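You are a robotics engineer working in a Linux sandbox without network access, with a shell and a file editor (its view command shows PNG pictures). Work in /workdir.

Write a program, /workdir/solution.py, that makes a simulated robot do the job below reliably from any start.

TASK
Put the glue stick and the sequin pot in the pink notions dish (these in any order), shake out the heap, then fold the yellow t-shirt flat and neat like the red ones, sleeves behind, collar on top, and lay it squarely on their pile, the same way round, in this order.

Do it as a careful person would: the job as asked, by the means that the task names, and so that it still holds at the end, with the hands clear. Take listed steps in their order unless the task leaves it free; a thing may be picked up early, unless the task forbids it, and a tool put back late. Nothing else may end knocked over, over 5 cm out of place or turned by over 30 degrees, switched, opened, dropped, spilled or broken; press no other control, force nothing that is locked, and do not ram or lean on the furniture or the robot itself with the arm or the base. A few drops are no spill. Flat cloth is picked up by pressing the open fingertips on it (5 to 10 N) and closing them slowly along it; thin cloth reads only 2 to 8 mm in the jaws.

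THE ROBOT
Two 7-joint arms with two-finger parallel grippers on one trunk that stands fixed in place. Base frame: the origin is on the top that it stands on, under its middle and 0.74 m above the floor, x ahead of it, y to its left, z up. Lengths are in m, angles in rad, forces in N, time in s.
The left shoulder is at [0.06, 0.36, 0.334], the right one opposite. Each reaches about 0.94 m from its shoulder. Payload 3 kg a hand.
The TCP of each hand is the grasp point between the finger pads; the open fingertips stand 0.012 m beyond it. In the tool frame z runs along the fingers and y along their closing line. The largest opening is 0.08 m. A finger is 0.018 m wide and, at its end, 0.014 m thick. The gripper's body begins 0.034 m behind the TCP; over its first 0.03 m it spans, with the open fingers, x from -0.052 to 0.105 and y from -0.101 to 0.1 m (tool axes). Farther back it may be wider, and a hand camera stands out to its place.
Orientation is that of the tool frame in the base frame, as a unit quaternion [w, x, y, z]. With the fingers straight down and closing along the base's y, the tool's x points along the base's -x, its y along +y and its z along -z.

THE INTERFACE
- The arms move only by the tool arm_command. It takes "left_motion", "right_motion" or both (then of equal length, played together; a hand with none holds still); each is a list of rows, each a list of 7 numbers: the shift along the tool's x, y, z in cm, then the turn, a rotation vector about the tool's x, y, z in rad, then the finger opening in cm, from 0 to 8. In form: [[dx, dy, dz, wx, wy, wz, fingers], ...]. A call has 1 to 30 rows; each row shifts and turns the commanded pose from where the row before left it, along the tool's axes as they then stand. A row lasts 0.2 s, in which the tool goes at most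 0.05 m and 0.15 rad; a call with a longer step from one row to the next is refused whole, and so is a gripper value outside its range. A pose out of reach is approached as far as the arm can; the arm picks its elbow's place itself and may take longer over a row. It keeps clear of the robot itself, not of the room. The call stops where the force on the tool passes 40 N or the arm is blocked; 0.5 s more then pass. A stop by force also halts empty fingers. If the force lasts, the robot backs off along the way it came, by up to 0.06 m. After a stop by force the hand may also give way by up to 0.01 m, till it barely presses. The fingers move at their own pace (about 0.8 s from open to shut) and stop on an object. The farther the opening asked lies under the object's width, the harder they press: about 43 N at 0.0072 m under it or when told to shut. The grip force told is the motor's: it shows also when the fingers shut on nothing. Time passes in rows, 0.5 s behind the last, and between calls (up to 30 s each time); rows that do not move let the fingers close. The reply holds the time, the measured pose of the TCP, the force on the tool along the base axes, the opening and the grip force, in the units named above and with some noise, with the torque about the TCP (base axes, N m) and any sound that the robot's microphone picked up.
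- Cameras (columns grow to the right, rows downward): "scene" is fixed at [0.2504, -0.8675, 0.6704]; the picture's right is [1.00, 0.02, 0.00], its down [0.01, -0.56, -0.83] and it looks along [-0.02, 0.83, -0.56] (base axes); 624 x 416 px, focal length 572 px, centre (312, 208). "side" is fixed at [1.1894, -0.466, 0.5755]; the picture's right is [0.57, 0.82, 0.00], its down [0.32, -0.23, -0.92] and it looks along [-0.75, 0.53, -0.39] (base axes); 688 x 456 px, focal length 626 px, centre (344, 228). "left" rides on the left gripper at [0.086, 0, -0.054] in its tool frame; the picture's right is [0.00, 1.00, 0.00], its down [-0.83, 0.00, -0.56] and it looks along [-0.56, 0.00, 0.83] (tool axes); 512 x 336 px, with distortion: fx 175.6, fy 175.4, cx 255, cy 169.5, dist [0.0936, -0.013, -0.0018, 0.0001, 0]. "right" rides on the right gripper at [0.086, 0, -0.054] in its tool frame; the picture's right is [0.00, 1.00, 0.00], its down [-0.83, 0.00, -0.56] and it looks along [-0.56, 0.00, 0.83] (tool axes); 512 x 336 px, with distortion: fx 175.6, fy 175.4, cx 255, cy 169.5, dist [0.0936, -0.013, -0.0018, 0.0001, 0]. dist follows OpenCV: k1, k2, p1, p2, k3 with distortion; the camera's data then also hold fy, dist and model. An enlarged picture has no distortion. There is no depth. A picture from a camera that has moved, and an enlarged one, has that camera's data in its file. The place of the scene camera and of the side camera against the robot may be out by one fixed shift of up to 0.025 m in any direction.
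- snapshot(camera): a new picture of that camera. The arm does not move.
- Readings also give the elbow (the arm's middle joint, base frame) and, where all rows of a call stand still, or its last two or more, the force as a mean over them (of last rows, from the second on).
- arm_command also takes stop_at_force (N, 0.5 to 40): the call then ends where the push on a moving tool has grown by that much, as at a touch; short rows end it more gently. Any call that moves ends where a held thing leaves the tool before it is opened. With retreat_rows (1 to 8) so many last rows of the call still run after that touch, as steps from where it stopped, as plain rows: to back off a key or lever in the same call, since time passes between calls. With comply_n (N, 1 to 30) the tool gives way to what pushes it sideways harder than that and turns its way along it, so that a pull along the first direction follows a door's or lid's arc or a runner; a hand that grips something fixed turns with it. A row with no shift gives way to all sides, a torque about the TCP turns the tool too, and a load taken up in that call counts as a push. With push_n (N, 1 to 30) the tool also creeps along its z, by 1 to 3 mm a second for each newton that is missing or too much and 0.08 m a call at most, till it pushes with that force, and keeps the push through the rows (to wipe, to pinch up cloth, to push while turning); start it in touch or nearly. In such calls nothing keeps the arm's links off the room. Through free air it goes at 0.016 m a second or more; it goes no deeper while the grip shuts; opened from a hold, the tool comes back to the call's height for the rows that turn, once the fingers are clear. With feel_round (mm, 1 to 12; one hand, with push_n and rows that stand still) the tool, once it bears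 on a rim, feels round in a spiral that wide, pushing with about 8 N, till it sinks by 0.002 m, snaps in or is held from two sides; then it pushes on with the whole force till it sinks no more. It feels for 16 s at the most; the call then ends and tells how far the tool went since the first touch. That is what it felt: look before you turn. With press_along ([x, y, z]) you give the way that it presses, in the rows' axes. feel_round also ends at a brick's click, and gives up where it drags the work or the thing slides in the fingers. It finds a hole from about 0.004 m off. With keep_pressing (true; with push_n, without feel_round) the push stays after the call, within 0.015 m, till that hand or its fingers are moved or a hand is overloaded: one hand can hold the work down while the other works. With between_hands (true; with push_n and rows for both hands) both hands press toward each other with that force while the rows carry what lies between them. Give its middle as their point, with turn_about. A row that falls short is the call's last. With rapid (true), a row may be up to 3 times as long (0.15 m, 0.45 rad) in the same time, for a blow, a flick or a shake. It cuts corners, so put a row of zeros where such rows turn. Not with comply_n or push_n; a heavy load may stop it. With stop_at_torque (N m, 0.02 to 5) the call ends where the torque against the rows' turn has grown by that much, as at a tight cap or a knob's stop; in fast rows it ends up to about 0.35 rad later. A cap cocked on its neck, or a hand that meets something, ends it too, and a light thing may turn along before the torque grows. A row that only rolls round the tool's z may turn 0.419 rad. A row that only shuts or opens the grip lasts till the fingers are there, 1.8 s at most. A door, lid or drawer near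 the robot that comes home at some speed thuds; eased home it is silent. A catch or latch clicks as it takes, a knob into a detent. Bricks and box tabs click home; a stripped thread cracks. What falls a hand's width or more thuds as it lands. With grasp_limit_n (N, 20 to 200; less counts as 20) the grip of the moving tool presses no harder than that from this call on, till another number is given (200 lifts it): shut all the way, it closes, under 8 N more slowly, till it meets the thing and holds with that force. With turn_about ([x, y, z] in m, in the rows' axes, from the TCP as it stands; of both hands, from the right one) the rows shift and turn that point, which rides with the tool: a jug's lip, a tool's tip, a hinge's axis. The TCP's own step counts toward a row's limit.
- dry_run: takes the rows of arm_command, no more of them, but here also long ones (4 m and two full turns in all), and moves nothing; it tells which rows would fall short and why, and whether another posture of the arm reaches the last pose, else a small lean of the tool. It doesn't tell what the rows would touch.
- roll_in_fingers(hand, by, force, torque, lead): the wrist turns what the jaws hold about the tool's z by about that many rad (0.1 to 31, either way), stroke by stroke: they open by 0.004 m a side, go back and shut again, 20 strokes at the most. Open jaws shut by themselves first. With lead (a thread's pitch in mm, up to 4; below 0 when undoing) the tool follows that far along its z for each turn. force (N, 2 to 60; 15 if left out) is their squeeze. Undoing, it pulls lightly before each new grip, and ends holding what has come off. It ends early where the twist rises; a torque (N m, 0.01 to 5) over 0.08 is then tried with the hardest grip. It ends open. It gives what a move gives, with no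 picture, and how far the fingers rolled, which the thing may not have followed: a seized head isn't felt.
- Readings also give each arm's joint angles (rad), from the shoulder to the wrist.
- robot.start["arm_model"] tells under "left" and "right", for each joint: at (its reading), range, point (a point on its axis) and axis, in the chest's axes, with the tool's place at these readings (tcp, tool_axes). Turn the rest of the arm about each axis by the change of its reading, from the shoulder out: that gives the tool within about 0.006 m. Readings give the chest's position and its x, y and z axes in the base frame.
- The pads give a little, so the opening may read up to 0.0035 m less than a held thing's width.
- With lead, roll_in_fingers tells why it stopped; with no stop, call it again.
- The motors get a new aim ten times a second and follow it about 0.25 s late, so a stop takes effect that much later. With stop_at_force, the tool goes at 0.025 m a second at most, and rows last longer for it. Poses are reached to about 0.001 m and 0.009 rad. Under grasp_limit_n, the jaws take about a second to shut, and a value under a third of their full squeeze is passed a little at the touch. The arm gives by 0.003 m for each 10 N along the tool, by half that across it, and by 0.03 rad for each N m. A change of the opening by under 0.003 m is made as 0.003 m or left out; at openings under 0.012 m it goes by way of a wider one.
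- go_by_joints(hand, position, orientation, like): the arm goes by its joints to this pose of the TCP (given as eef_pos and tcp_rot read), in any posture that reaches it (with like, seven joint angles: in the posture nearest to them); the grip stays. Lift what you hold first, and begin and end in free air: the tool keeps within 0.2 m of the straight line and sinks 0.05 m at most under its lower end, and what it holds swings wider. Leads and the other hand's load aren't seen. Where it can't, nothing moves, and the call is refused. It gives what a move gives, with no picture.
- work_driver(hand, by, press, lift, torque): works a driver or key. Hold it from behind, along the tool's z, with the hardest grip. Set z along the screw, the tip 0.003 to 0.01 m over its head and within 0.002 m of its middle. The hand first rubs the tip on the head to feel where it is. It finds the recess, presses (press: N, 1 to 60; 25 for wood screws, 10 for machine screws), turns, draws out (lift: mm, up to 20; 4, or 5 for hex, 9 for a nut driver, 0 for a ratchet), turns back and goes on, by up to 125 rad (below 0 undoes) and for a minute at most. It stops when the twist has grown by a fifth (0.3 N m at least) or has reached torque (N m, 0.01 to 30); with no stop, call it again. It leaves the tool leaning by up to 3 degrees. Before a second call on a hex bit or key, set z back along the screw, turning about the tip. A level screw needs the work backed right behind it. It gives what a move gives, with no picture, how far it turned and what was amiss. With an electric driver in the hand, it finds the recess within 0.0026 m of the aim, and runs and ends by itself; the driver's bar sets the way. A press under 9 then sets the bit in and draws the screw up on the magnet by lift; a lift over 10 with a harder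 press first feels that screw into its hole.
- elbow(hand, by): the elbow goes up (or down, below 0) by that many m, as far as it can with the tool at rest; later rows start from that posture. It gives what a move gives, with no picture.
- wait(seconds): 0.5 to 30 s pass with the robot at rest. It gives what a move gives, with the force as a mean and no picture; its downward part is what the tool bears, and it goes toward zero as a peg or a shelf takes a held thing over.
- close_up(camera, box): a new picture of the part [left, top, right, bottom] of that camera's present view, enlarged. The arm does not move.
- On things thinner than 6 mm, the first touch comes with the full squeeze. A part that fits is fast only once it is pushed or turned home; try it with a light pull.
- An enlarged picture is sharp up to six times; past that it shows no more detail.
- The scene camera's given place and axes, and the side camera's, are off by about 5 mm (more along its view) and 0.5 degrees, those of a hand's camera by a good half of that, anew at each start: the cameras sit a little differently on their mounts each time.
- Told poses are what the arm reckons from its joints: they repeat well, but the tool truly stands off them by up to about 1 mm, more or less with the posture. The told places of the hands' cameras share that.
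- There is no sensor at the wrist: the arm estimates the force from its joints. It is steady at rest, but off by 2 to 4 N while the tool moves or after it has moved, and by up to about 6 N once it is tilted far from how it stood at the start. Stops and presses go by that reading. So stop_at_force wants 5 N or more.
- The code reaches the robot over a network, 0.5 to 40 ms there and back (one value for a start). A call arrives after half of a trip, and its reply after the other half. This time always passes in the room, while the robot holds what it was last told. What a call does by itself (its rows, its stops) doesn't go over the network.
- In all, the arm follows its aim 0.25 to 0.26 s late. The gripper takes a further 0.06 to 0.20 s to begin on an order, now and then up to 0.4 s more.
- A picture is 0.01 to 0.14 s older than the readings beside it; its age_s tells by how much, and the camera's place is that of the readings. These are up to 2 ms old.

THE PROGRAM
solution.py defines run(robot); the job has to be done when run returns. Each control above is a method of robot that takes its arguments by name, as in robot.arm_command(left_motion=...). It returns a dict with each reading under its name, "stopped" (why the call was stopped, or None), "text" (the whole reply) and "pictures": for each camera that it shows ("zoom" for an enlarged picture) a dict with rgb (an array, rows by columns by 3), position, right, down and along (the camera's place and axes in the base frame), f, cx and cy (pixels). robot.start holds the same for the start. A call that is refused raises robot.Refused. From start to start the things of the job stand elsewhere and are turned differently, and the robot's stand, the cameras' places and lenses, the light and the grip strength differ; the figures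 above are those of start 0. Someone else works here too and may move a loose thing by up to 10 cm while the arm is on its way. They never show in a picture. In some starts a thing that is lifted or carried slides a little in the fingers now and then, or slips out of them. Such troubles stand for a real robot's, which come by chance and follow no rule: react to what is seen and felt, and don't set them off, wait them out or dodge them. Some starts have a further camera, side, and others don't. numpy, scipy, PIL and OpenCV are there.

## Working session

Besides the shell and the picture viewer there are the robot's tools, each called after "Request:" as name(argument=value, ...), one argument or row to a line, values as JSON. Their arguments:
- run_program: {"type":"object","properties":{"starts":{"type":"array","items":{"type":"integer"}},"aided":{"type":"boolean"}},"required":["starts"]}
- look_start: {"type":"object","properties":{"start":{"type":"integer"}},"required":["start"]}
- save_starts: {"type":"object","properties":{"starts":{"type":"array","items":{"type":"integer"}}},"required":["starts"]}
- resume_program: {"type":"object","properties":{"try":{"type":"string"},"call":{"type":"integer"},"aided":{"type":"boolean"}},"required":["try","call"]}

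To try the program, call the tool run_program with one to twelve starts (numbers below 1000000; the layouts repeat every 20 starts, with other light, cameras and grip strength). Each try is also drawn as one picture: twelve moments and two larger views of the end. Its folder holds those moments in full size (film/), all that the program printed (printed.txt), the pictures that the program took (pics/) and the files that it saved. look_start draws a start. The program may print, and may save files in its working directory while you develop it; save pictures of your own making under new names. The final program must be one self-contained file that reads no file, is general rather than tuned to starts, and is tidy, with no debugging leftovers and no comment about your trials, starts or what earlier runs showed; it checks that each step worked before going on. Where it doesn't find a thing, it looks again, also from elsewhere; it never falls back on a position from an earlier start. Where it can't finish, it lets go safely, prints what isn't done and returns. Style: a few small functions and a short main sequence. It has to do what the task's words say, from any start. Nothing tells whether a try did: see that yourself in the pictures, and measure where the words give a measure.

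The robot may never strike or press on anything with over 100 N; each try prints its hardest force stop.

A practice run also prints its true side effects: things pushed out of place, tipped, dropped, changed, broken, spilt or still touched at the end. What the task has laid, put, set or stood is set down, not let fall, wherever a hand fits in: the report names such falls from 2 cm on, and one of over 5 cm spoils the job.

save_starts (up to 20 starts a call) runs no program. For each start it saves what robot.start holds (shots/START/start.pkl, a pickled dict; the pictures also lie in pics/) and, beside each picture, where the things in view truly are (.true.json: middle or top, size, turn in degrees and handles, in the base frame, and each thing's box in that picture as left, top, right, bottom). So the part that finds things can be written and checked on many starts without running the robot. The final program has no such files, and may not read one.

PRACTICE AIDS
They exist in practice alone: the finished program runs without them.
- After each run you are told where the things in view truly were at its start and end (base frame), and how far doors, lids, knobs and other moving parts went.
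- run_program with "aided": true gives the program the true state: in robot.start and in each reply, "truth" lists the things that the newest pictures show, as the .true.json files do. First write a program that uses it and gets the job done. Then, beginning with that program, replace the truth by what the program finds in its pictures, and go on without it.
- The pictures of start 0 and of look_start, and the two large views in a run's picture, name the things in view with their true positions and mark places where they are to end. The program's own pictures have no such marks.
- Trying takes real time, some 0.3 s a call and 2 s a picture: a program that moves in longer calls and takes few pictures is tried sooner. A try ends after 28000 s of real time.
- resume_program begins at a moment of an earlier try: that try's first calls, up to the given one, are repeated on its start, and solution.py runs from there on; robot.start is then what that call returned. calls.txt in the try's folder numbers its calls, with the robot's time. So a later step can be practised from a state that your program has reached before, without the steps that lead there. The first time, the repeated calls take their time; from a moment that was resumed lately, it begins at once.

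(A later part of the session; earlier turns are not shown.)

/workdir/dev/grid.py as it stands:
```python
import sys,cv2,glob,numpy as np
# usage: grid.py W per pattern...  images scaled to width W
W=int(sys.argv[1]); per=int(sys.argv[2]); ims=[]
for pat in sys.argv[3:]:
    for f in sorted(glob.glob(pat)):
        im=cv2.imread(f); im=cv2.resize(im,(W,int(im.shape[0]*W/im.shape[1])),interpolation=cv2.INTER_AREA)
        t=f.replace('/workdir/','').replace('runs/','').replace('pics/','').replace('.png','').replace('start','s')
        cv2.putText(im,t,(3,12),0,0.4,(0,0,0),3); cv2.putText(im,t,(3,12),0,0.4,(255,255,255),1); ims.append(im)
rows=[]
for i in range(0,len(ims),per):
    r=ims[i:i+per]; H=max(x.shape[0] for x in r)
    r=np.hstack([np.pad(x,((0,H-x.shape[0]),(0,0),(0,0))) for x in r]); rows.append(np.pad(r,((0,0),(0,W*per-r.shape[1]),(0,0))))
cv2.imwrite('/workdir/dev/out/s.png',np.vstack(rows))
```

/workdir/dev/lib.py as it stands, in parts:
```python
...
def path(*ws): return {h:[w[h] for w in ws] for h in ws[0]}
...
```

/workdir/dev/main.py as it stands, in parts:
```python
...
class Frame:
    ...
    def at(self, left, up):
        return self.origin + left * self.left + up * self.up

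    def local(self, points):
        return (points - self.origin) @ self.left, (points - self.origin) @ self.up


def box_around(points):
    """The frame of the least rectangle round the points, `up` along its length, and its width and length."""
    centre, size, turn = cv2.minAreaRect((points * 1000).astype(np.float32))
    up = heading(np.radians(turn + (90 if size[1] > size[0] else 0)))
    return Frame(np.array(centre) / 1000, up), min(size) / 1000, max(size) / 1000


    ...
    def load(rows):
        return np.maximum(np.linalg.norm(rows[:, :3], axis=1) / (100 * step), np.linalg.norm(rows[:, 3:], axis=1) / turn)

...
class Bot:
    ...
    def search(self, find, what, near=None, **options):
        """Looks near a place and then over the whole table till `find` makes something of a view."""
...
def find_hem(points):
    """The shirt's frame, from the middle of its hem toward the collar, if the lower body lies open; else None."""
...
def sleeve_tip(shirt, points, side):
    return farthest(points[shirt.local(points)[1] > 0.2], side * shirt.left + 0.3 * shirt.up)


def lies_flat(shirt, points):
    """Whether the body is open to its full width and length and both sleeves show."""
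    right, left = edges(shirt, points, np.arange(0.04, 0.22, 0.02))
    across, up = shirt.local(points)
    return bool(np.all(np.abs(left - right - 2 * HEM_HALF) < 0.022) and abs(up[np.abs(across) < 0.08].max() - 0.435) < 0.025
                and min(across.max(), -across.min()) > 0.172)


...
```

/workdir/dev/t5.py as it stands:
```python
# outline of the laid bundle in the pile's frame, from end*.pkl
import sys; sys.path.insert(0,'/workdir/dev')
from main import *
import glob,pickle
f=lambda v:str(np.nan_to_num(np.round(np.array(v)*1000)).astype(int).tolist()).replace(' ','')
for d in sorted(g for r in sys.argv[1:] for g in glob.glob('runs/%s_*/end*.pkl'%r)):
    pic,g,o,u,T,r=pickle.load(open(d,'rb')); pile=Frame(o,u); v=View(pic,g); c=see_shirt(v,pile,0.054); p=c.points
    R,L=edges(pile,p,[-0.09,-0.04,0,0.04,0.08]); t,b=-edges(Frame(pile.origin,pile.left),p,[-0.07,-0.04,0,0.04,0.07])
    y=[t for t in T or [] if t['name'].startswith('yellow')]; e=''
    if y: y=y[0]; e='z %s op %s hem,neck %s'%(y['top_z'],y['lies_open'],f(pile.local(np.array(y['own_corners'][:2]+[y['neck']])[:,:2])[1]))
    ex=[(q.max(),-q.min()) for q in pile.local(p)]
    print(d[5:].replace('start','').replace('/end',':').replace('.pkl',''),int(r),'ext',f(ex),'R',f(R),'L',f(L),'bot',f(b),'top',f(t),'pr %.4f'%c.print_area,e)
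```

```bash
cd /workdir && python3 dev/t5.py 029 && python3 dev/grid.py 330 4 'runs/029_start1[23]?/end1_a.png' 'runs/029_start15?/end1_a.png' 'runs/029_start1[67]?/end1_a.png'; grep -H "^  !" runs/029*/log.txt | cut -c6-200 | head -50
```

```text
029_120:1 1 ext [[107,101],[128,107]] R [-62,-78,-81,-89,-94] L [106,105,99,95,93] bot [-82,-107,-103,-103,-102] top [122,123,113,126,123] pr 0.0065 z 0.091 op 0.28 hem,neck [69,59,118]
029_128:1 1 ext [[102,97],[134,113]] R [-90,-87,-97,-93,-90] L [102,99,99,98,94] bot [-103,-110,-113,-112,-110] top [109,130,122,126,116] pr 0.0059 z 0.099 op 0.3 hem,neck [55,44,130]
029_133:1 1 ext [[101,93],[122,115]] R [-81,-88,-91,-92,-90] L [95,94,95,99,100] bot [-112,-114,-113,-112,-113] top [116,122,113,113,116] pr 0.0064 z 0.082 op 0.3 hem,neck [53,60,119]
029_136:1 0 ext [[121,108],[129,118]] R [-89,-97,-103,-107,-98] L [111,117,115,112,102] bot [-118,-116,-116,-111,-109] top [110,129,121,107,97] pr 0.0057 z 0.089 op 0.34 hem,neck [86,57,123]
029_152:1 0 ext [[96,104],[82,115]] R [-98,-98,-99,-100,26] L [90,93,94,96,62] bot [-114,-115,-115,-111,-106] top [72,67,66,81,75] pr 0.0063 z 0.12 op 0.26 hem,neck [82,64,19]
029_154:1 0 ext [[97,105],[88,117]] R [-85,-84,-81,-89,-96] L [96,93,94,95,85] bot [-115,-116,-117,-114,-113] top [88,80,67,87,81] pr 0.0059 z 0.133 op 0.24 hem,neck [55,52,27]
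029_157:1 0 ext [[121,100],[102,110]] R [-89,-85,-86,-87,-87] L [111,120,116,106,99] bot [-109,-110,-8,-2,-108] top [90,86,72,102,98] pr 0.0000 z 0.122 op 0.26 hem,neck [82,47,46]
029_159:1 0 ext [[114,98],[135,115]] R [-87,-90,-92,-94,-96] L [113,112,109,109,102] bot [-114,-114,-115,-112,-108] top [123,132,115,133,134] pr 0.0061 z 0.079 op 0.33 hem,neck [40,46,119]
029_164:1 1 ext [[100,96],[104,117]] R [-79,-80,-87,-89,-96] L [97,96,97,96,93] bot [-111,5,5,-116,-116] top [104,95,93,97,101] pr 0.0000 z 0.088 op 0.27 hem,neck [57,71,92]
029_165:1 0 ext [[97,98],[94,117]] R [-83,-85,-87,-90,-96] L [92,93,96,96,92] bot [-117,2,-10,1,-111] top [90,85,86,86,93] pr 0.0000 z 0.105 op 0.25 hem,neck [62,63,73]
029_171:1 0 ext [[97,113],[105,116]] R [-97,-113,-113,-104,-92] L [95,93,96,96,94] bot [-115,-111,-10,-7,-113] top [96,99,98,101,94] pr 0.0000 z 0.083 op 0.29 hem,neck [78,79,96]
029_175:1 0 ext [[99,100],[96,117]] R [-95,-97,-97,-99,-94] L [95,95,98,99,68] bot [-114,-115,-117,-116,-113] top [96,78,64,80,77] pr 0.0063 z 0.113 op 0.26 hem,neck [82,69,26]
029_start120/log.txt:  ! #79 stopped in row 2 (left hand): the force on the tool changed by as much as was asked; the commanded pose now lies on the row's line, as far along as the tool got
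029_start120/log.txt:  ! #95 stopped in row 2 (left hand): the force on the tool changed by as much as was asked; the commanded pose now lies on the row's line, as far along as the tool got
029_start128/log.txt:  ! #81 stopped in row 3 (left hand): the force on the tool changed by as much as was asked; the commanded pose now lies on the row's line, as far along as the tool got
029_start128/log.txt:  ! #109 stopped in row 2 (left hand): the force on the tool changed by as much as was asked; the commanded pose now lies on the row's line, as far along as the tool got
029_start128/log.txt:  ! #126 stopped in row 1 (left hand): the force on the tool changed by as much as was asked; the commanded pose now lies on the row's line, as far along as the tool got
029_start128/log.txt:  ! #141 stopped in row 2 (left hand): the force on the tool changed by as much as was asked; the commanded pose now lies on the row's line, as far along as the tool got
029_start128/log.txt:  ! #197 stopped in row 2 (right hand): the force on the tool changed by as much as was asked; the commanded pose now lies on the row's line, as far along as the tool got
029_start133/log.txt:  ! #80 stopped in row 3 (right hand): the force on the tool changed by as much as was asked; the commanded pose now lies on the row's line, as far along as the tool got
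029_start133/log.txt:  ! #106 stopped in row 2 (left hand): the force on the tool changed by as much as was asked; the commanded pose now lies on the row's line, as far along as the tool got
029_start133/log.txt:  ! #123 stopped in row 2 (right hand): the force on the tool changed by as much as was asked; the commanded pose now lies on the row's line, as far along as the tool got
029_start136/log.txt:  ! #25 stopped in row 1 (left hand): the force on the tool changed by as much as was asked; the commanded pose now lies on the row's line, as far along as the tool got
029_start136/log.txt:  ! #48 stopped in row 1 (left hand): the force on the tool changed by as much as was asked; the commanded pose now lies on the row's line, as far along as the tool got
029_start136/log.txt:  ! #79 stopped in row 2 (right hand): the force on the tool changed by as much as was asked; the commanded pose now lies on the row's line, as far along as the tool got
029_start136/log.txt:  ! #104 stopped in row 2 (right hand): the force on the tool changed by as much as was asked; the commanded pose now lies on the row's line, as far along as the tool got
029_start136/log.txt:  ! #121 stopped in row 2 (right hand): the force on the tool changed by as much as was asked; the commanded pose now lies on the row's line, as far along as the tool got
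029_start152/log.txt:  ! #79 stopped in row 2 (right hand): the force on the tool changed by as much as was asked; the commanded pose now lies on the row's line, as far along as the tool got
029_start152/log.txt:  ! #106 stopped in row 2 (left hand): the force on the tool changed by as much as was asked; the commanded pose now lies on the row's line, as far along as the tool got
029_start152/log.txt:  ! #122 stopped in row 2 (right hand): the force on the tool changed by as much as was asked; the commanded pose now lies on the row's line, as far along as the tool got
029_start154/log.txt:  ! #79 stopped in row 2 (left hand): the force on the tool changed by as much as was asked; the commanded pose now lies on the row's line, as far along as the tool got
029_start154/log.txt:  ! #104 stopped in row 2 (left hand): the force on the tool changed by as much as was asked; the commanded pose now lies on the row's line, as far along as the tool got
029_start154/log.txt:  ! #120 stopped in row 2 (left hand): the force on the tool changed by as much as was asked; the commanded pose now lies on the row's line, as far along as the tool got
029_start157/log.txt:  ! #49 stopped in row 1 (left hand): the force on the tool changed by as much as was asked; the commanded pose now lies on the row's line, as far along as the tool got
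029_start157/log.txt:  ! #51 left hand out of reach, approached as far as the arm can: row 3 (row 3: the arm would meet the other arm; short by 0.022 m and 0.0 rad)
029_start157/log.txt:  ! #52 left hand out of reach, approached as far as the arm can: row 1 (row 1: the arm would meet the other arm; short by 0.036 m and 0.0 rad)
029_start157/log.txt:  ! #81 stopped in row 2 (right hand): the force on the tool changed by as much as was asked; the commanded pose now lies on the row's line, as far along as the tool got
029_start157/log.txt:  ! #97 stopped in row 2 (right hand): the force on the tool changed by as much as was asked; the commanded pose now lies on the row's line, as far along as the tool got
029_start159/log.txt:  ! #23 heard: thud
029_start159/log.txt:  ! #23 stopped in row 14 (left hand): the held thing left the tool; the commanded pose is now the measured one
029_start159/log.txt:  ! #96 stopped in row 3 (left hand): the force on the tool changed by as much as was asked; the commanded pose now lies on the row's line, as far along as the tool got
029_start159/log.txt:  ! #124 stopped in row 2 (left hand): the force on the tool changed by as much as was asked; the commanded pose now lies on the row's line, as far along as the tool got
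029_start159/log.txt:  ! #141 stopped in row 2 (right hand): the force on the tool changed by as much as was asked; the commanded pose now lies on the row's line, as far along as the tool got
029_start164/log.txt:  ! #80 stopped in row 2 (left hand): the force on the tool changed by as much as was asked; the commanded pose now lies on the row's line, as far along as the tool got
029_start164/log.txt:  ! #106 stopped in row 2 (right hand): the force on the tool changed by as much as was asked; the commanded pose now lies on the row's line, as far along as the tool got
029_start164/log.txt:  ! #123 stopped in row 2 (left hand): the force on the tool changed by as much as was asked; the commanded pose now lies on the row's line, as far along as the tool got
029_start164/log.txt:  ! #195 left hand out of reach, approached as far as the arm can: row 1 (row 1: the arm would meet the robot's body; short by 0.009 m and 0.0 rad)
029_start165/log.txt:  ! #79 stopped in row 2 (left hand): the force on the tool changed by as much as was asked; the commanded pose now lies on the row's line, as far along as the tool got
029_start165/log.txt:  ! #104 stopped in row 2 (left hand): the force on the tool changed by as much as was asked; the commanded pose now lies on the row's line, as far along as the tool got
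029_start165/log.txt:  ! #121 stopped in row 2 (left hand): the force on the tool changed by as much as was asked; the commanded pose now lies on the row's line, as far along as the tool got
029_start171/log.txt:  ! #78 stopped in row 2 (left hand): the force on the tool changed by as much as was asked; the commanded pose now lies on the row's line, as far along as the tool got
029_start171/log.txt:  ! #105 stopped in row 2 (right hand): the force on the tool changed by as much as was asked; the commanded pose now lies on the row's line, as far along as the tool got
029_start171/log.txt:  ! #122 stopped in row 2 (right hand): the force on the tool changed by as much as was asked; the commanded pose now lies on the row's line, as far along as the tool got
029_start175/log.txt:  ! #82 stopped in row 2 (left hand): the force on the tool changed by as much as was asked; the commanded pose now lies on the row's line, as far along as the tool got
029_start175/log.txt:  ! #110 stopped in row 2 (right hand): the force on the tool changed by as much as was asked; the commanded pose now lies on the row's line, as far along as the tool got
029_start175/log.txt:  ! #127 stopped in row 2 (left hand): the force on the tool changed by as much as was asked; the commanded pose now lies on the row's line, as far along as the tool got
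029_start175/log.txt:  ! #141 stopped in row 2 (right hand): the force on the tool changed by as much as was asked; the commanded pose now lies on the row's line, as far along as the tool got
029_start175/log.txt:  ! #167 stopped in row 1 (left hand): the force on the tool passed its limit at 40 N (the readings are from after the stop); the commanded pose is now the measured one
029_start175/log.txt:  ! #169 stopped in row 2 (left hand): the force on the tool changed by as much as was asked; the commanded pose now lies on the row's line, as far along as the tool got
029_start175/log.txt:  ! #185 stopped in row 2 (right hand): the force on the tool changed by as much as was asked; the commanded pose now lies on the row's line, as far along as the tool got
```

View /workdir/dev/out/s.png

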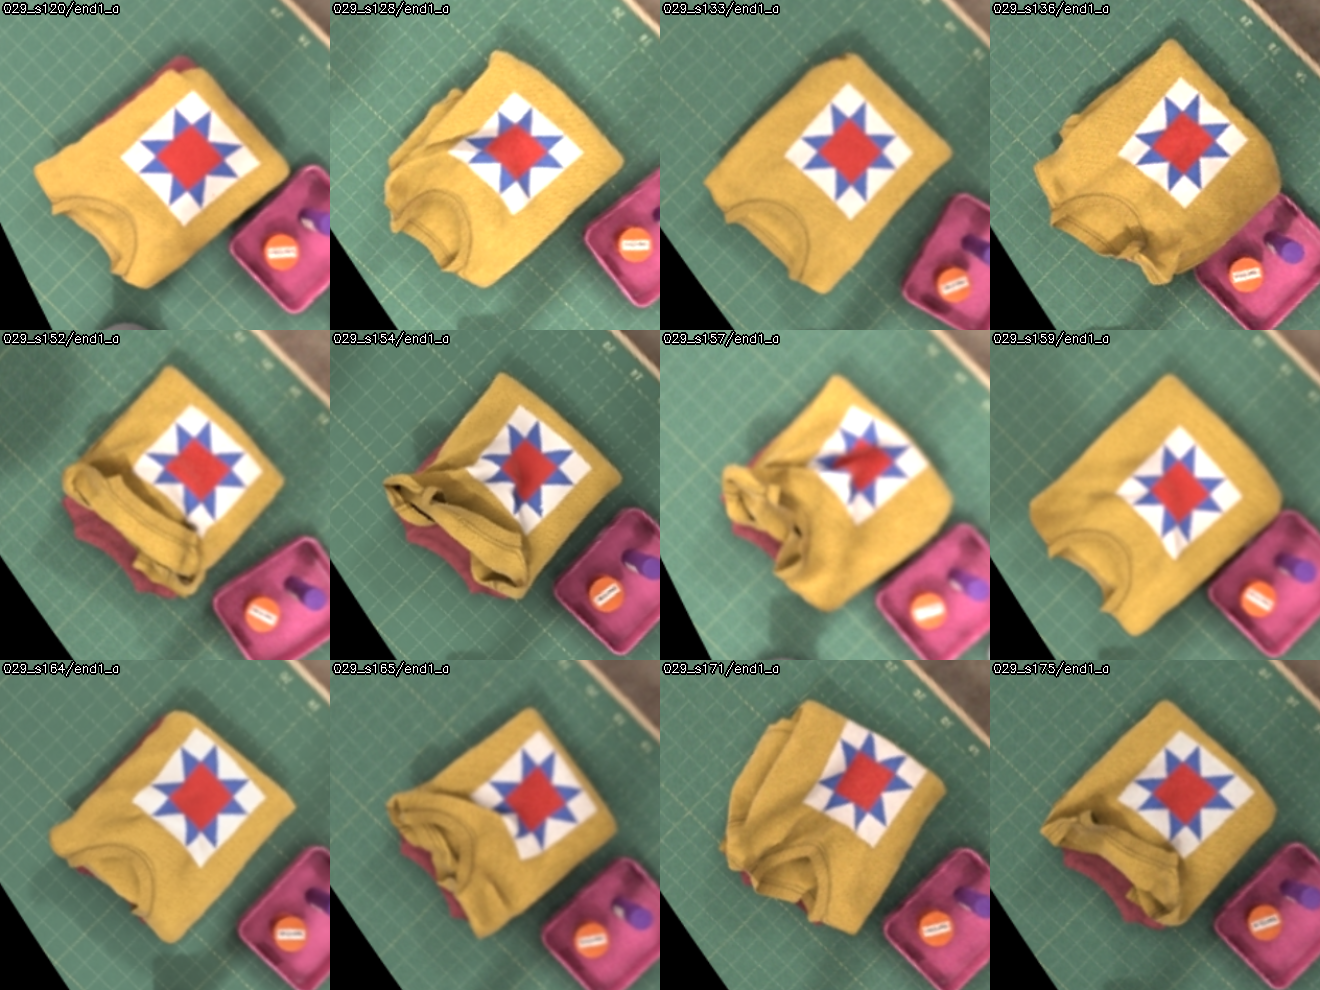

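```bash
cd /workdir && L=""; for s in 120 128 133 136; do t=$(ls runs/029_start$s/top_*.png | tail -2 | head -1); L="$L $t runs/029_start$s/end1_scene.png"; [ -f runs/029_start$s/end1_side.png ] && L="$L runs/029_start$s/end1_side.png" || L="$L runs/029_start$s/end1_a.png"; done; python3 dev/grid.py 420 3 $L; grep -h "pinch" runs/029_start1{20,28,33,36}/log.txt | tr '\n' ' '; cat dev/t3.py
```

```text
  pinch True [5.0]   pinch True [4.4, 4.7]   pinch True [4.6, 4.0]   pinch True [2.6, 2.5]   pinch True [2.6]   pinch True [3.4]   pinch True [2.8]   pinch True [3.4]   pinch True [4.8, 4.9]   pinch True [4.0]   pinch True [8.0, 3.2]   pinch True [3.6]   pinch True [3.6, 4.0]   pinch True [4.4, 4.2]   pinch True [3.6, 4.0]   pinch True [4.4]   pinch True [1.6, 3.6]   pinch False [40.0, 40.0]   pinch True [4.8, 4.2]   pinch True [2.4, 4.0]   pinch True [2.4]   pinch True [2.6]   pinch True [2.2]   pinch True [3.2]   pinch True [4.8, 4.0]   pinch True [5.5]   pinch True [6.7, 2.3]   pinch True [4.1]   pinch True [4.6, 3.5]   pinch True [4.3, 4.3]   pinch True [4.1, 3.2]   pinch True [2.6]   pinch True [2.6]   pinch True [3.8]   pinch True [3.2]   pinch True [6.4, 4.3]   pinch True [4.3]   pinch True [6.6, 2.3]   pinch True [3.5]   pinch True [7.0, 3.9]   pinch True [4.3, 4.7]   pinch True [2.3, 2.3]   pinch True [2.3]   pinch True [3.9]   pinch True [2.0]   pinch True [2.0]   pinch True [5.1, 4.7] import sys; sys.path.insert(0,'/workdir/dev')
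from main import *
import pickle,glob,re
np.set_printoptions(linewidth=200)
for d in sorted(glob.glob('runs/%s_*'%sys.argv[1])):
    if sys.argv[2:] and d.split('start')[1] not in sys.argv[2:]: continue
    L=open(d+'/log.txt').read()
    if 'lies_flat True' not in L: continue
    n=int(re.findall(r'look (\d+)',L[:L.index('lies_flat True')])[-1])
    P=[pickle.load(open(f,'rb')) for f in sorted(glob.glob(d+'/pts_*.pkl'))[n-1:]]
    sh=find_hem(P[0][0].astype(float)); print(d)
    for k,(p,a,y) in enumerate(P[:5]):
        r,l=edges(sh,p,[0.02,0.06,0.12,0.2,0.28,0.34,0.38])
        q=np.round(np.array(sh.local(np.array(y[0]['own_corners']+[y[0]['neck']])[:,:2])).T*1000).astype(int).tolist() if y else ''
        if k in (0,1,2,4): print(' ',k,np.nan_to_num(np.round(r*1000)).astype(int),np.nan_to_num(np.round(l*1000)).astype(int),str(q).replace(', ',','))
```

View /workdir/dev/out/s.png

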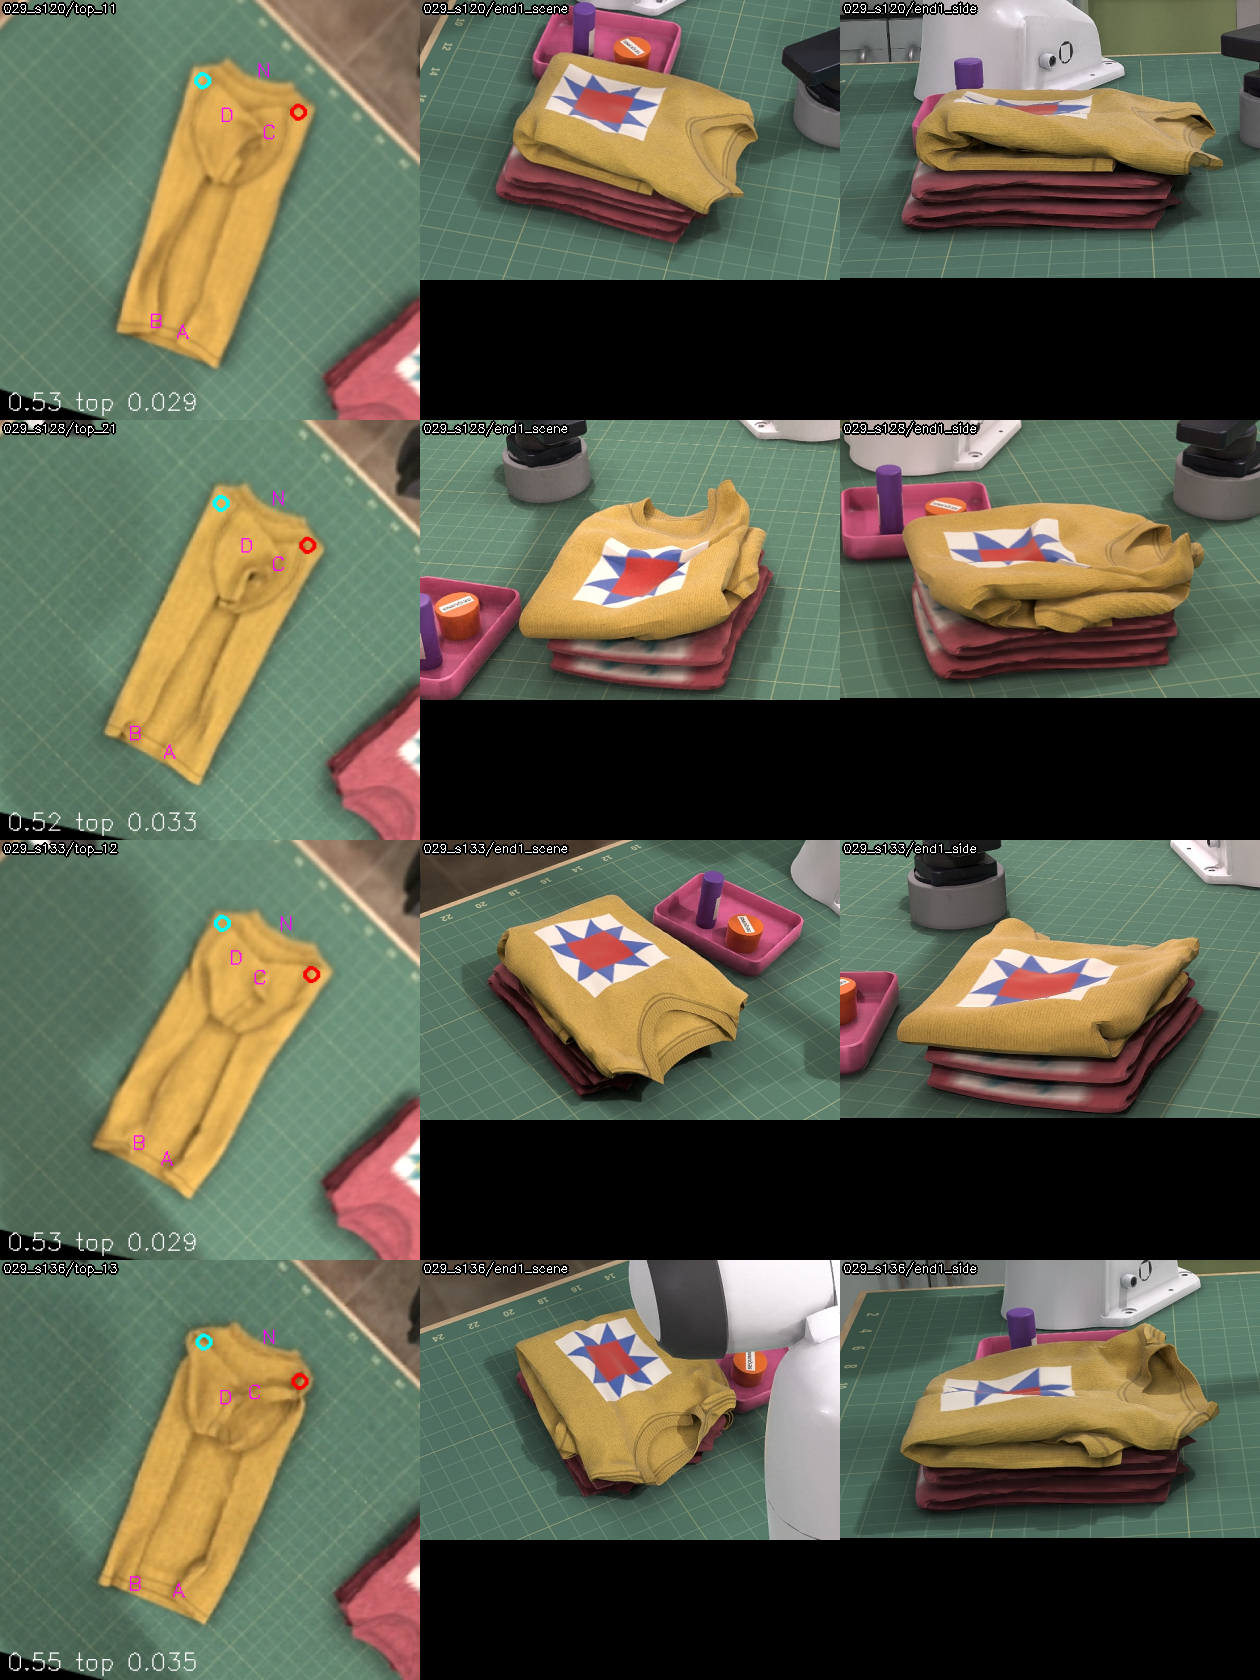

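```bash
cd /workdir && python3 dev/t3.py 029 120 128 133 136 159 164 171; python3 - <<'EOF'
import pickle
T=pickle.load(open('runs/029_start133/end1.pkl','rb'))[4]
for t in T: print(t)
EOF
```

```text
runs/029_start120
  0 [-162 -158 -157 -159 -208 -236 -177] [154 157 158 159 203 236 163] [[-154,16],[150,14],[230,352],[-229,356],[3,434]]
  1 [-104 -103 -107 -121 -213 -193 -155] [148 150 151 155 204 234 161] [[-36,12],[140,11],[230,347],[-226,322],[2,432]]
  2 [-95 -95 -94 -93 -88 -93 -95] [146 149 152 155 204 234 159] [[-22,18],[140,11],[230,347],[39,348],[1,431]]
  4 [-85 -87 -89 -92 -89 -93 -94] [82 84 83 88 93 94 96] [[-11,13],[34,16],[-36,344],[33,347],[2,430]]
runs/029_start128
  0 [-155 -154 -155 -154 -208 -220 -126] [150 153 155 155 198 224 157] [[-160,0],[144,14],[232,333],[-223,339],[0,420]]
  1 [ -97 -102 -103 -123 -222 -172 -120] [147 151 153 153 199 221 155] [[-43,-4],[140,5],[233,332],[-224,301],[-2,419]]
  2 [ -94  -92  -90  -91  -92  -95 -100] [146 150 154 154 199 222 154] [[-32,2],[140,5],[233,332],[26,328],[-2,418]]
  4 [-88 -87 -89 -91 -93 -94 -99] [74 76 79 82 84 84 85] [[-25,-3],[37,-2],[-45,327],[10,330],[0,416]]
runs/029_start133
  0 [-154 -153 -152 -154 -212 -229 -154] [148 152 153 152 206 214 129] [[-151,9],[148,6],[231,335],[-226,338],[-4,422]]
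  1 [-103 -104 -117 -139 -229 -192 -140] [148 152 151 150 204 215 132] [[-46,9],[145,3],[231,335],[-229,308],[-9,419]]
  2 [ -98 -103 -100  -94  -98 -104 -106] [148 151 150 151 205 214 126] [[-33,20],[145,3],[231,335],[32,331],[-10,418]]
  4 [ -92  -97  -97  -93  -97 -103 -105] [80 84 85 86 86 90 89] [[-27,15],[24,16],[-12,326],[33,334],[-8,417]]
runs/029_start136
  0 [-157 -153 -153 -156 -191 -190 -126] [150 153 154 155 198 211 144] [[-151,14],[140,-7],[201,342],[-204,307],[6,428]]
  1 [ -99 -101 -105 -124 -192 -164 -125] [149 152 154 154 196 211 146] [[-41,15],[138,-7],[200,341],[-203,308],[4,426]]
  2 [ -97 -100 -100  -99  -94  -95  -88] [149 151 152 154 198 211 145] [[-35,19],[138,-7],[200,341],[27,315],[4,426]]
  4 [-93 -96 -97 -98 -95 -97 -88] [ 85  87  89  96 100 103 107] [[-31,18],[36,-1],[-10,340],[27,315],[4,426]]
runs/029_start159
  0 [-151 -149 -152 -157 -204 -236 -158] [155 146 153 155 183 155 132] [[-152,21],[152,20],[195,313],[-226,352],[0,433]]
  1 [-100  -96 -118 -140 -219 -187 -138] [147 143 149 152 182 155 128] [[-43,12],[143,16],[195,313],[-229,316],[-7,427]]
  2 [ -97  -97  -95  -93  -93 -103 -108] [148 143 150 152 183 155 128] [[-25,22],[143,16],[195,313],[37,351],[-7,427]]
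  4 [ -88  -90  -92  -92  -92 -103 -108] [ 91  96  99 101 102  99  95] [[-16,22],[29,18],[-10,328],[35,349],[-7,427]]
runs/029_start164
  0 [-158 -157 -156 -158 -207 -239 -171] [155 156 157 157 206 221 148] [[-152,13],[154,12],[231,333],[-233,338],[7,429]]
  1 [-105 -108 -106 -125 -210 -202 -144] [152 154 154 155 209 195 148] [[-48,17],[148,8],[232,329],[-225,309],[5,428]]
  2 [ -98 -100  -97  -94  -92  -96  -97] [151 154 154 154 209 195 143] [[-43,18],[148,8],[232,329],[39,343],[4,427]]
  4 [-95 -95 -95 -93 -92 -97 -97] [84 84 85 87 88 91 93] [[-36,16],[30,10],[-33,329],[38,341],[5,426]]
runs/029_start171
  0 [-156 -154 -156 -156 -168 -191 -183] [154 154 155 157 203 152 121] [[-154,9],[148,1],[203,293],[-153,373],[6,425]]
  1 [-104 -108 -107 -122 -164 -194 -141] [149 151 153 154 205 152 119] [[-48,7],[142,-1],[203,293],[-151,351],[1,420]]
  2 [-96 -97 -97 -94 -93 -96 -95] [148 150 152 154 206 152 117] [[-28,19],[142,-1],[203,293],[0,366],[1,420]]
  4 [-90 -92 -94 -93 -94 -96 -95] [ 98  99 104 106 102  96  92] [[-22,16],[37,1],[-9,324],[0,361],[1,420]]
{'name': 'glue stick', 'centre': [0.238, -0.214, 0.04], 'size': [0.025, 0.025, 0.072], 'yaw': -32.0, 'tilt': 0, 'foot_top_z': [0.004, 0.076]}
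{'name': 'pink notions dish', 'top': [0.213, -0.207, 0.004], 'size': [0.108, 0.138], 'yaw': 60.0}
{'name': 'sequin pot', 'centre': [0.193, -0.184, 0.019], 'size': [0.042, 0.042, 0.03], 'yaw': -69.0, 'tilt': 0, 'foot_top_z': [0.004, 0.034]}
{'name': 'yellow t-shirt', 'centre': [0.338, -0.036, 0.055], 'corners': [[0.317, 0.114, 0.058], [0.192, -0.026, 0.059], [0.35, -0.174, 0.048], [0.467, -0.049, 0.057]], 'top_z': 0.082, 'own_corners': [[0.274, -0.017, 0.051], [0.321, 0.043, 0.05], [0.281, -0.012, 0.051], [0.324, 0.021, 0.062]], 'lies_open': 0.3, 'neck': [0.243, 0.047, 0.037]}
{'name': 'folded red t-shirt', 'centre': [0.337, -0.028, 0.031], 'size': [0.189, 0.229, 0.021], 'yaw': 47.0, 'tilt': 0, 'foot_top_z': [0.021, 0.042]}
{'name': 'folded red t-shirt', 'centre': [0.343, -0.022, 0.01], 'size': [0.189, 0.229, 0.021], 'yaw': 44.0, 'tilt': 0, 'foot_top_z': [-0.002, 0.022]}
{'name': 'notions dish', 'centre': [0.213, -0.207, 0.014], 'size': [0.12, 0.15, 0.028], 'yaw': 60.0, 'tilt': 0, 'foot_top_z': [0.0, 0.028]}
```

```bash
cd /workdir && L=""; for s in 120 133 136 171; do for t in $(ls runs/029_start$s/top_*.png | tail -6 | head -5); do L="$L $t"; done; done; python3 dev/grid.py 320 5 $L
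```

```text
(no output)
```

View /workdir/dev/out/s.png

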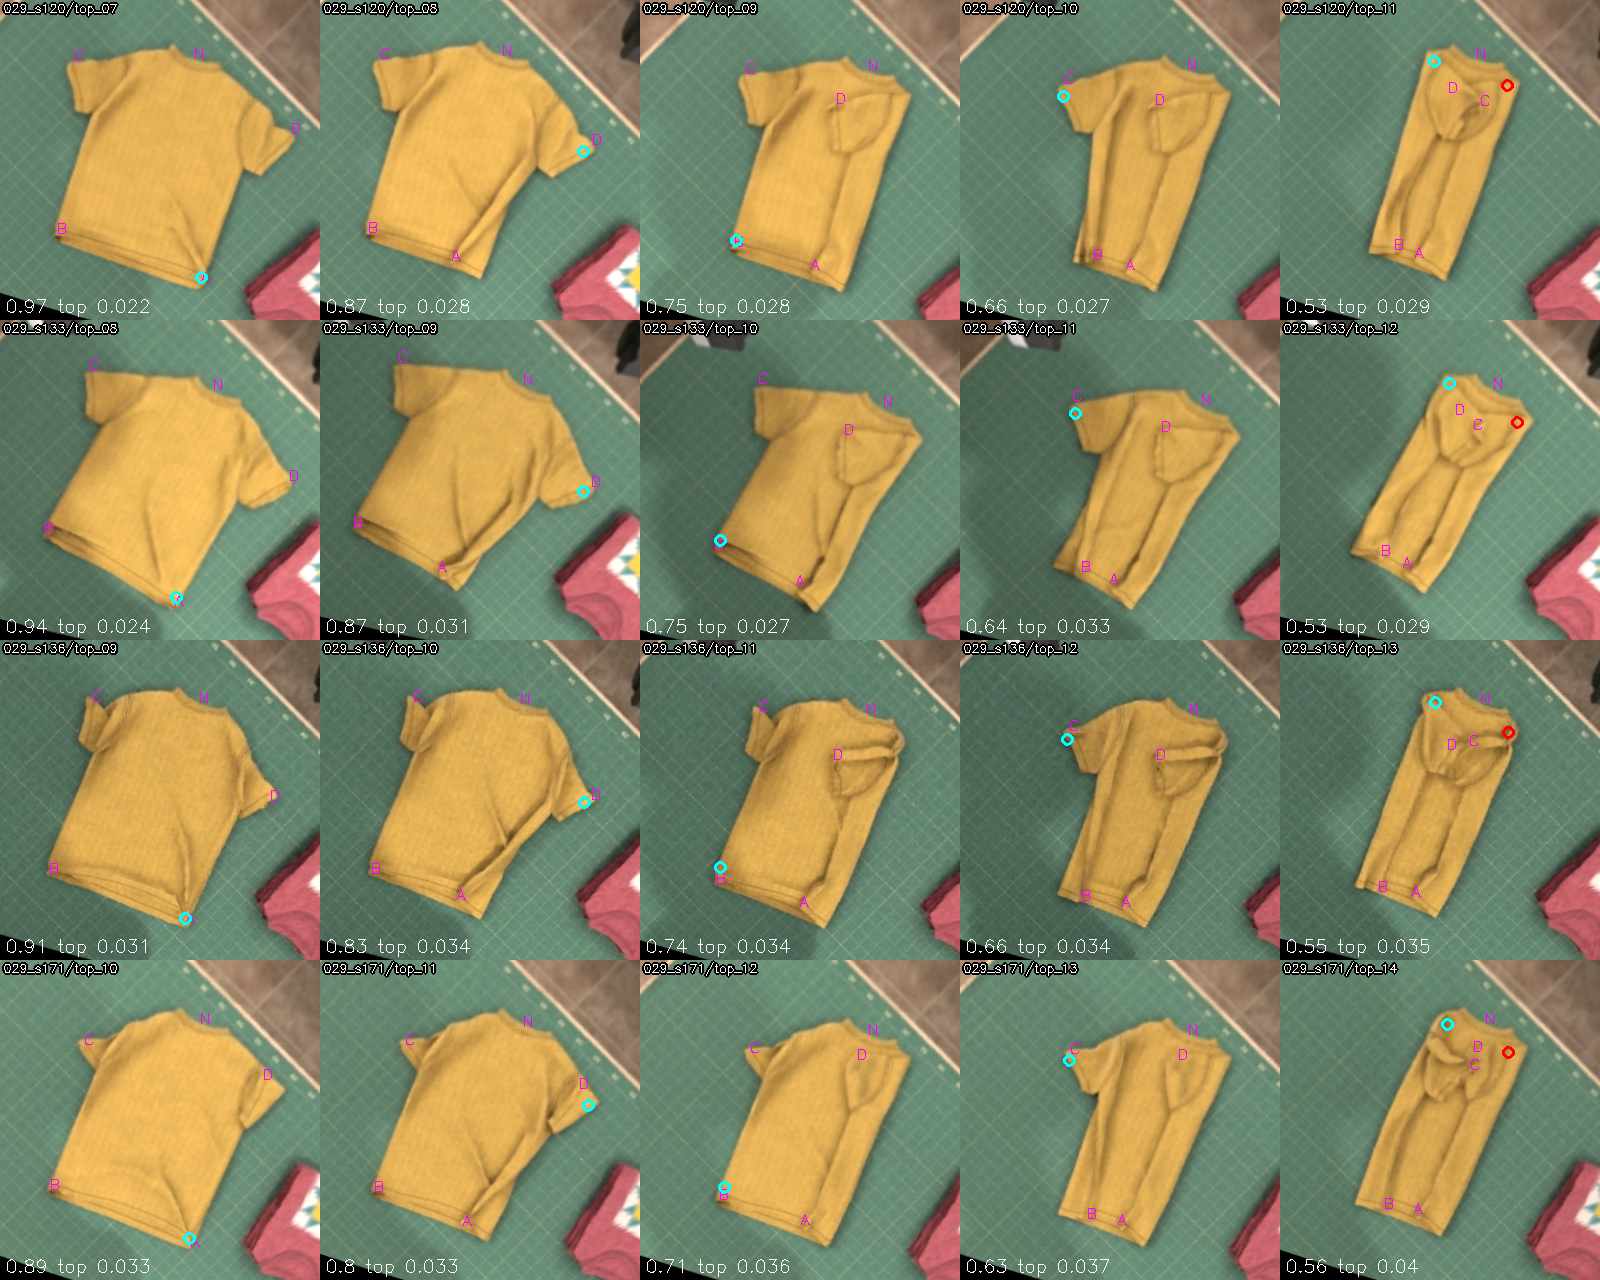

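```bash
cd /workdir && cat > dev/t10.py <<'EOF'
# sleeves after each hem lift
import sys; sys.path.insert(0,'/workdir/dev')
from main import *
import pickle,glob,re
ims=[]
for d in sorted(g for r in sys.argv[1:] for g in glob.glob('runs/%s_*'%r)):
    L=open(d+'/log.txt').read()
    for m in re.finditer(r'> hang_by_two at #\d+ .* 0.420 3\)',L):
        k=re.search(r'look (\d+)',L[m.end():])
        if not k: continue
        n=int(k.group(1)); p,a,y=pickle.load(open(d+'/pts_%02d.pkl'%n,'rb')); p=p.astype(float); sh=find_hem(p)
        if sh is None: print(d[5:],n,'no hem'); continue
        ac,up=sh.local(p); tips=[sh.local(sleeve_tip(sh,p,s)) for s in (1,-1)]
        tops=[up[np.abs(ac-x)<0.005].max() if np.any(np.abs(ac-x)<0.005) else 0 for x in (0.19,0.16,0.12,0,-0.12,-0.16,-0.19)]
        cell=(0.47-0.0)/260; 
        area=[np.sum((s*ac>0.1)&(up>0.22))/np.sum((np.abs(ac)<0.1)&(up>0.05)&(up<0.25))*0.04 for s in (1,-1)]
        q=np.round(np.array(sh.local(np.array(y[0]['own_corners'][2:])[:,:2])).T*1000).astype(int).tolist() if y else ''
        print(d[5:].replace('start',''),n,'pr%.4f'%a,int(lies_flat(sh,p)),'tips',np.round(np.array(tips)*1000).astype(int).tolist(),'tops',np.round(np.array(tops)*1000).astype(int).tolist(),'area',np.round(area,4),q,y[0]['lies_open'] if y else '')
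        if a<0.0006:
            im=cv2.imread(d+'/top_%02d.png'%n); c=box_around(p)[0].origin; o=sh.at(0,0.33)
            px=lambda q:((c[1]+0.32-q[1])/0.002,(c[0]+0.32-q[0])/0.002)
            src=np.float32([px(sh.at(0.27,0.47)),px(sh.at(-0.27,0.47)),px(sh.at(0.27,0.19))]); dst=np.float32([(0,0),(270,0),(0,140)])
            im=cv2.warpAffine(im,cv2.getAffineTransform(src,dst),(270,140)); cv2.putText(im,'%s %d %.0f %.0f'%(d[5:].replace('start',''),n,area[0]*1e4,area[1]*1e4),(3,134),0,0.45,(0,0,0),1); ims.append(im)
while len(ims)%6: ims.append(ims[0]*0)
cv2.imwrite('dev/out/s.png',np.vstack([np.hstack(ims[i:i+6]) for i in range(0,len(ims),6)]))
EOF
python3 dev/t10.py 022 023 029
```

```text
022_21 6 pr0.0000 1 tips [[226, 329], [-213, 349]] tops [353, 376, 398, 426, 402, 380, 368] area [0.0146 0.0148] [[218, 324], [-184, 359]] 0.93
022_27 5 pr0.0000 1 tips [[237, 336], [-179, 351]] tops [365, 385, 405, 428, 385, 350, 0] area [0.0163 0.0101] [[229, 343], [-170, 354]] 0.92
022_29 5 pr0.0000 1 tips [[199, 308], [-236, 335]] tops [323, 338, 390, 426, 399, 379, 363] area [0.0112 0.0164] [[198, 307], [-231, 343]] 0.93
022_37 5 pr0.0000 1 tips [[235, 328], [-227, 341]] tops [361, 381, 405, 426, 399, 374, 357] area [0.0163 0.0157] [[230, 325], [-227, 350]] 0.96
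022_41 7 pr0.0000 1 tips [[231, 322], [-197, 334]] tops [363, 380, 404, 419, 380, 350, 344] area [0.0163 0.0114] [[234, 325], [-191, 331]] 0.92
022_47 6 pr0.0000 1 tips [[232, 333], [-206, 343]] tops [354, 372, 392, 419, 392, 371, 359] area [0.0151 0.0134] [[227, 331], [-185, 358]] 0.94
022_49 6 pr0.0000 1 tips [[235, 342], [-228, 336]] tops [358, 377, 397, 421, 394, 370, 351] area [0.0159 0.0158] [[231, 328], [-225, 339]] 0.96
022_61 5 pr0.0000 1 tips [[228, 329], [-241, 317]] tops [358, 374, 387, 414, 389, 366, 351] area [0.0157 0.0162] [[231, 342], [-241, 329]] 0.96
022_67 5 pr0.0000 0 tips [[220, 344], [-163, 332]] tops [361, 380, 396, 423, 377, 339, 0] area [0.0143 0.0081] [[214, 343], [-162, 325]] 0.9
022_67 6 pr0.0000 1 tips [[207, 306], [-235, 331]] tops [348, 386, 401, 418, 397, 373, 356] area [0.0144 0.0165] [[169, 310], [-236, 341]] 0.95
022_69 5 pr0.0000 1 tips [[230, 334], [-220, 341]] tops [357, 379, 400, 424, 387, 361, 355] area [0.0159 0.0142] [[223, 332], [-212, 348]] 0.93
023_109 5 pr0.0000 1 tips [[238, 334], [-200, 349]] tops [365, 381, 398, 420, 360, 356, 360] area [0.0169 0.0122] [[233, 337], [-189, 366]] 0.93
023_117 6 pr0.0000 1 tips [[230, 330], [-225, 333]] tops [352, 372, 394, 417, 383, 362, 345] area [0.0152 0.014 ] [[227, 329], [-224, 343]] 0.95
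023_121 4 pr0.0000 0 tips [[225, 346], [-162, 329]] tops [373, 382, 396, 426, 389, 336, 0] area [0.0159 0.0081] [[222, 348], [-153, 336]] 0.89
023_121 5 pr0.0000 1 tips [[228, 332], [-204, 364]] tops [368, 385, 398, 424, 409, 390, 377] area [0.0159 0.0145] [[226, 332], [-156, 375]] 0.95
023_62 11 pr0.0000 1 tips [[232, 330], [-230, 332]] tops [350, 369, 391, 419, 401, 379, 359] area [0.0154 0.0162] [[227, 327], [-218, 330]] 0.96
023_63 9 pr0.0000 1 tips [[192, 338], [-221, 336]] tops [346, 344, 376, 421, 394, 373, 354] area [0.011  0.0148] [[186, 347], [-209, 328]] 0.91
023_66 9 pr0.0000 1 tips [[236, 340], [-235, 338]] tops [368, 391, 417, 432, 401, 383, 366] area [0.0176 0.0173] [[224, 339], [-234, 344]] 0.95
023_78 7 pr0.0000 1 tips [[232, 333], [-237, 330]] tops [364, 387, 409, 428, 400, 381, 362] area [0.0169 0.0168] [[229, 332], [-232, 337]] 0.96
023_81 12 pr0.0000 1 tips [[236, 341], [-222, 342]] tops [366, 381, 403, 426, 399, 383, 353] area [0.0172 0.016 ] [[233, 332], [-211, 347]] 0.96
023_87 7 pr0.0000 1 tips [[230, 328], [-183, 348]] tops [357, 374, 397, 422, 379, 347, 347] area [0.0153 0.0107] [[220, 330], [-175, 356]] 0.92
023_89 6 pr0.0000 1 tips [[234, 333], [-242, 337]] tops [365, 380, 395, 426, 404, 380, 363] area [0.0161 0.0172] [[223, 323], [-234, 341]] 0.96
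029_120 7 pr0.0000 1 tips [[234, 339], [-234, 346]] tops [368, 382, 407, 431, 407, 390, 367] area [0.0169 0.0175] [[230, 352], [-229, 356]] 0.97
029_128 17 pr0.0000 1 tips [[231, 329], [-226, 328]] tops [359, 377, 399, 415, 383, 362, 344] area [0.0154 0.0146] [[232, 333], [-223, 339]] 0.95
029_133 8 pr0.0000 1 tips [[226, 325], [-230, 331]] tops [350, 364, 382, 416, 401, 376, 358] area [0.0146 0.0163] [[231, 335], [-226, 338]] 0.94
029_136 9 pr0.0000 1 tips [[210, 339], [-207, 321]] tops [345, 367, 401, 426, 390, 351, 336] area [0.0139 0.0124] [[201, 342], [-204, 307]] 0.91
029_152 9 pr0.0000 1 tips [[201, 338], [-230, 343]] tops [344, 352, 395, 422, 397, 377, 362] area [0.0125 0.0159] [[196, 345], [-232, 347]] 0.92
029_154 9 pr0.0000 1 tips [[225, 339], [-201, 362]] tops [343, 373, 403, 424, 401, 383, 370] area [0.0155 0.0133] [[225, 343], [-167, 369]] 0.93
029_157 7 pr0.0000 1 tips [[233, 341], [-209, 341]] tops [363, 381, 401, 424, 383, 355, 352] area [0.0162 0.013 ] [[230, 349], [-204, 357]] 0.94
029_159 10 pr0.0000 1 tips [[199, 320], [-234, 340]] tops [328, 334, 392, 423, 405, 378, 358] area [0.0114 0.0162] [[195, 313], [-226, 352]] 0.91
029_164 9 pr0.0000 1 tips [[234, 328], [-238, 336]] tops [346, 372, 396, 423, 403, 383, 368] area [0.0154 0.0169] [[231, 333], [-233, 338]] 0.96
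029_165 9 pr0.0000 1 tips [[238, 327], [-219, 348]] tops [354, 371, 393, 421, 384, 364, 360] area [0.0165 0.0138] [[231, 325], [-217, 358]] 0.94
029_171 10 pr0.0000 1 tips [[208, 295], [-197, 368]] tops [311, 334, 380, 424, 406, 388, 376] area [0.0108 0.0134] [[203, 293], [-153, 373]] 0.89
029_175 16 pr0.0000 1 tips [[218, 352], [-231, 337]] tops [365, 363, 402, 428, 393, 377, 359] area [0.0147 0.016 ] [[212, 362], [-235, 346]] 0.94
```

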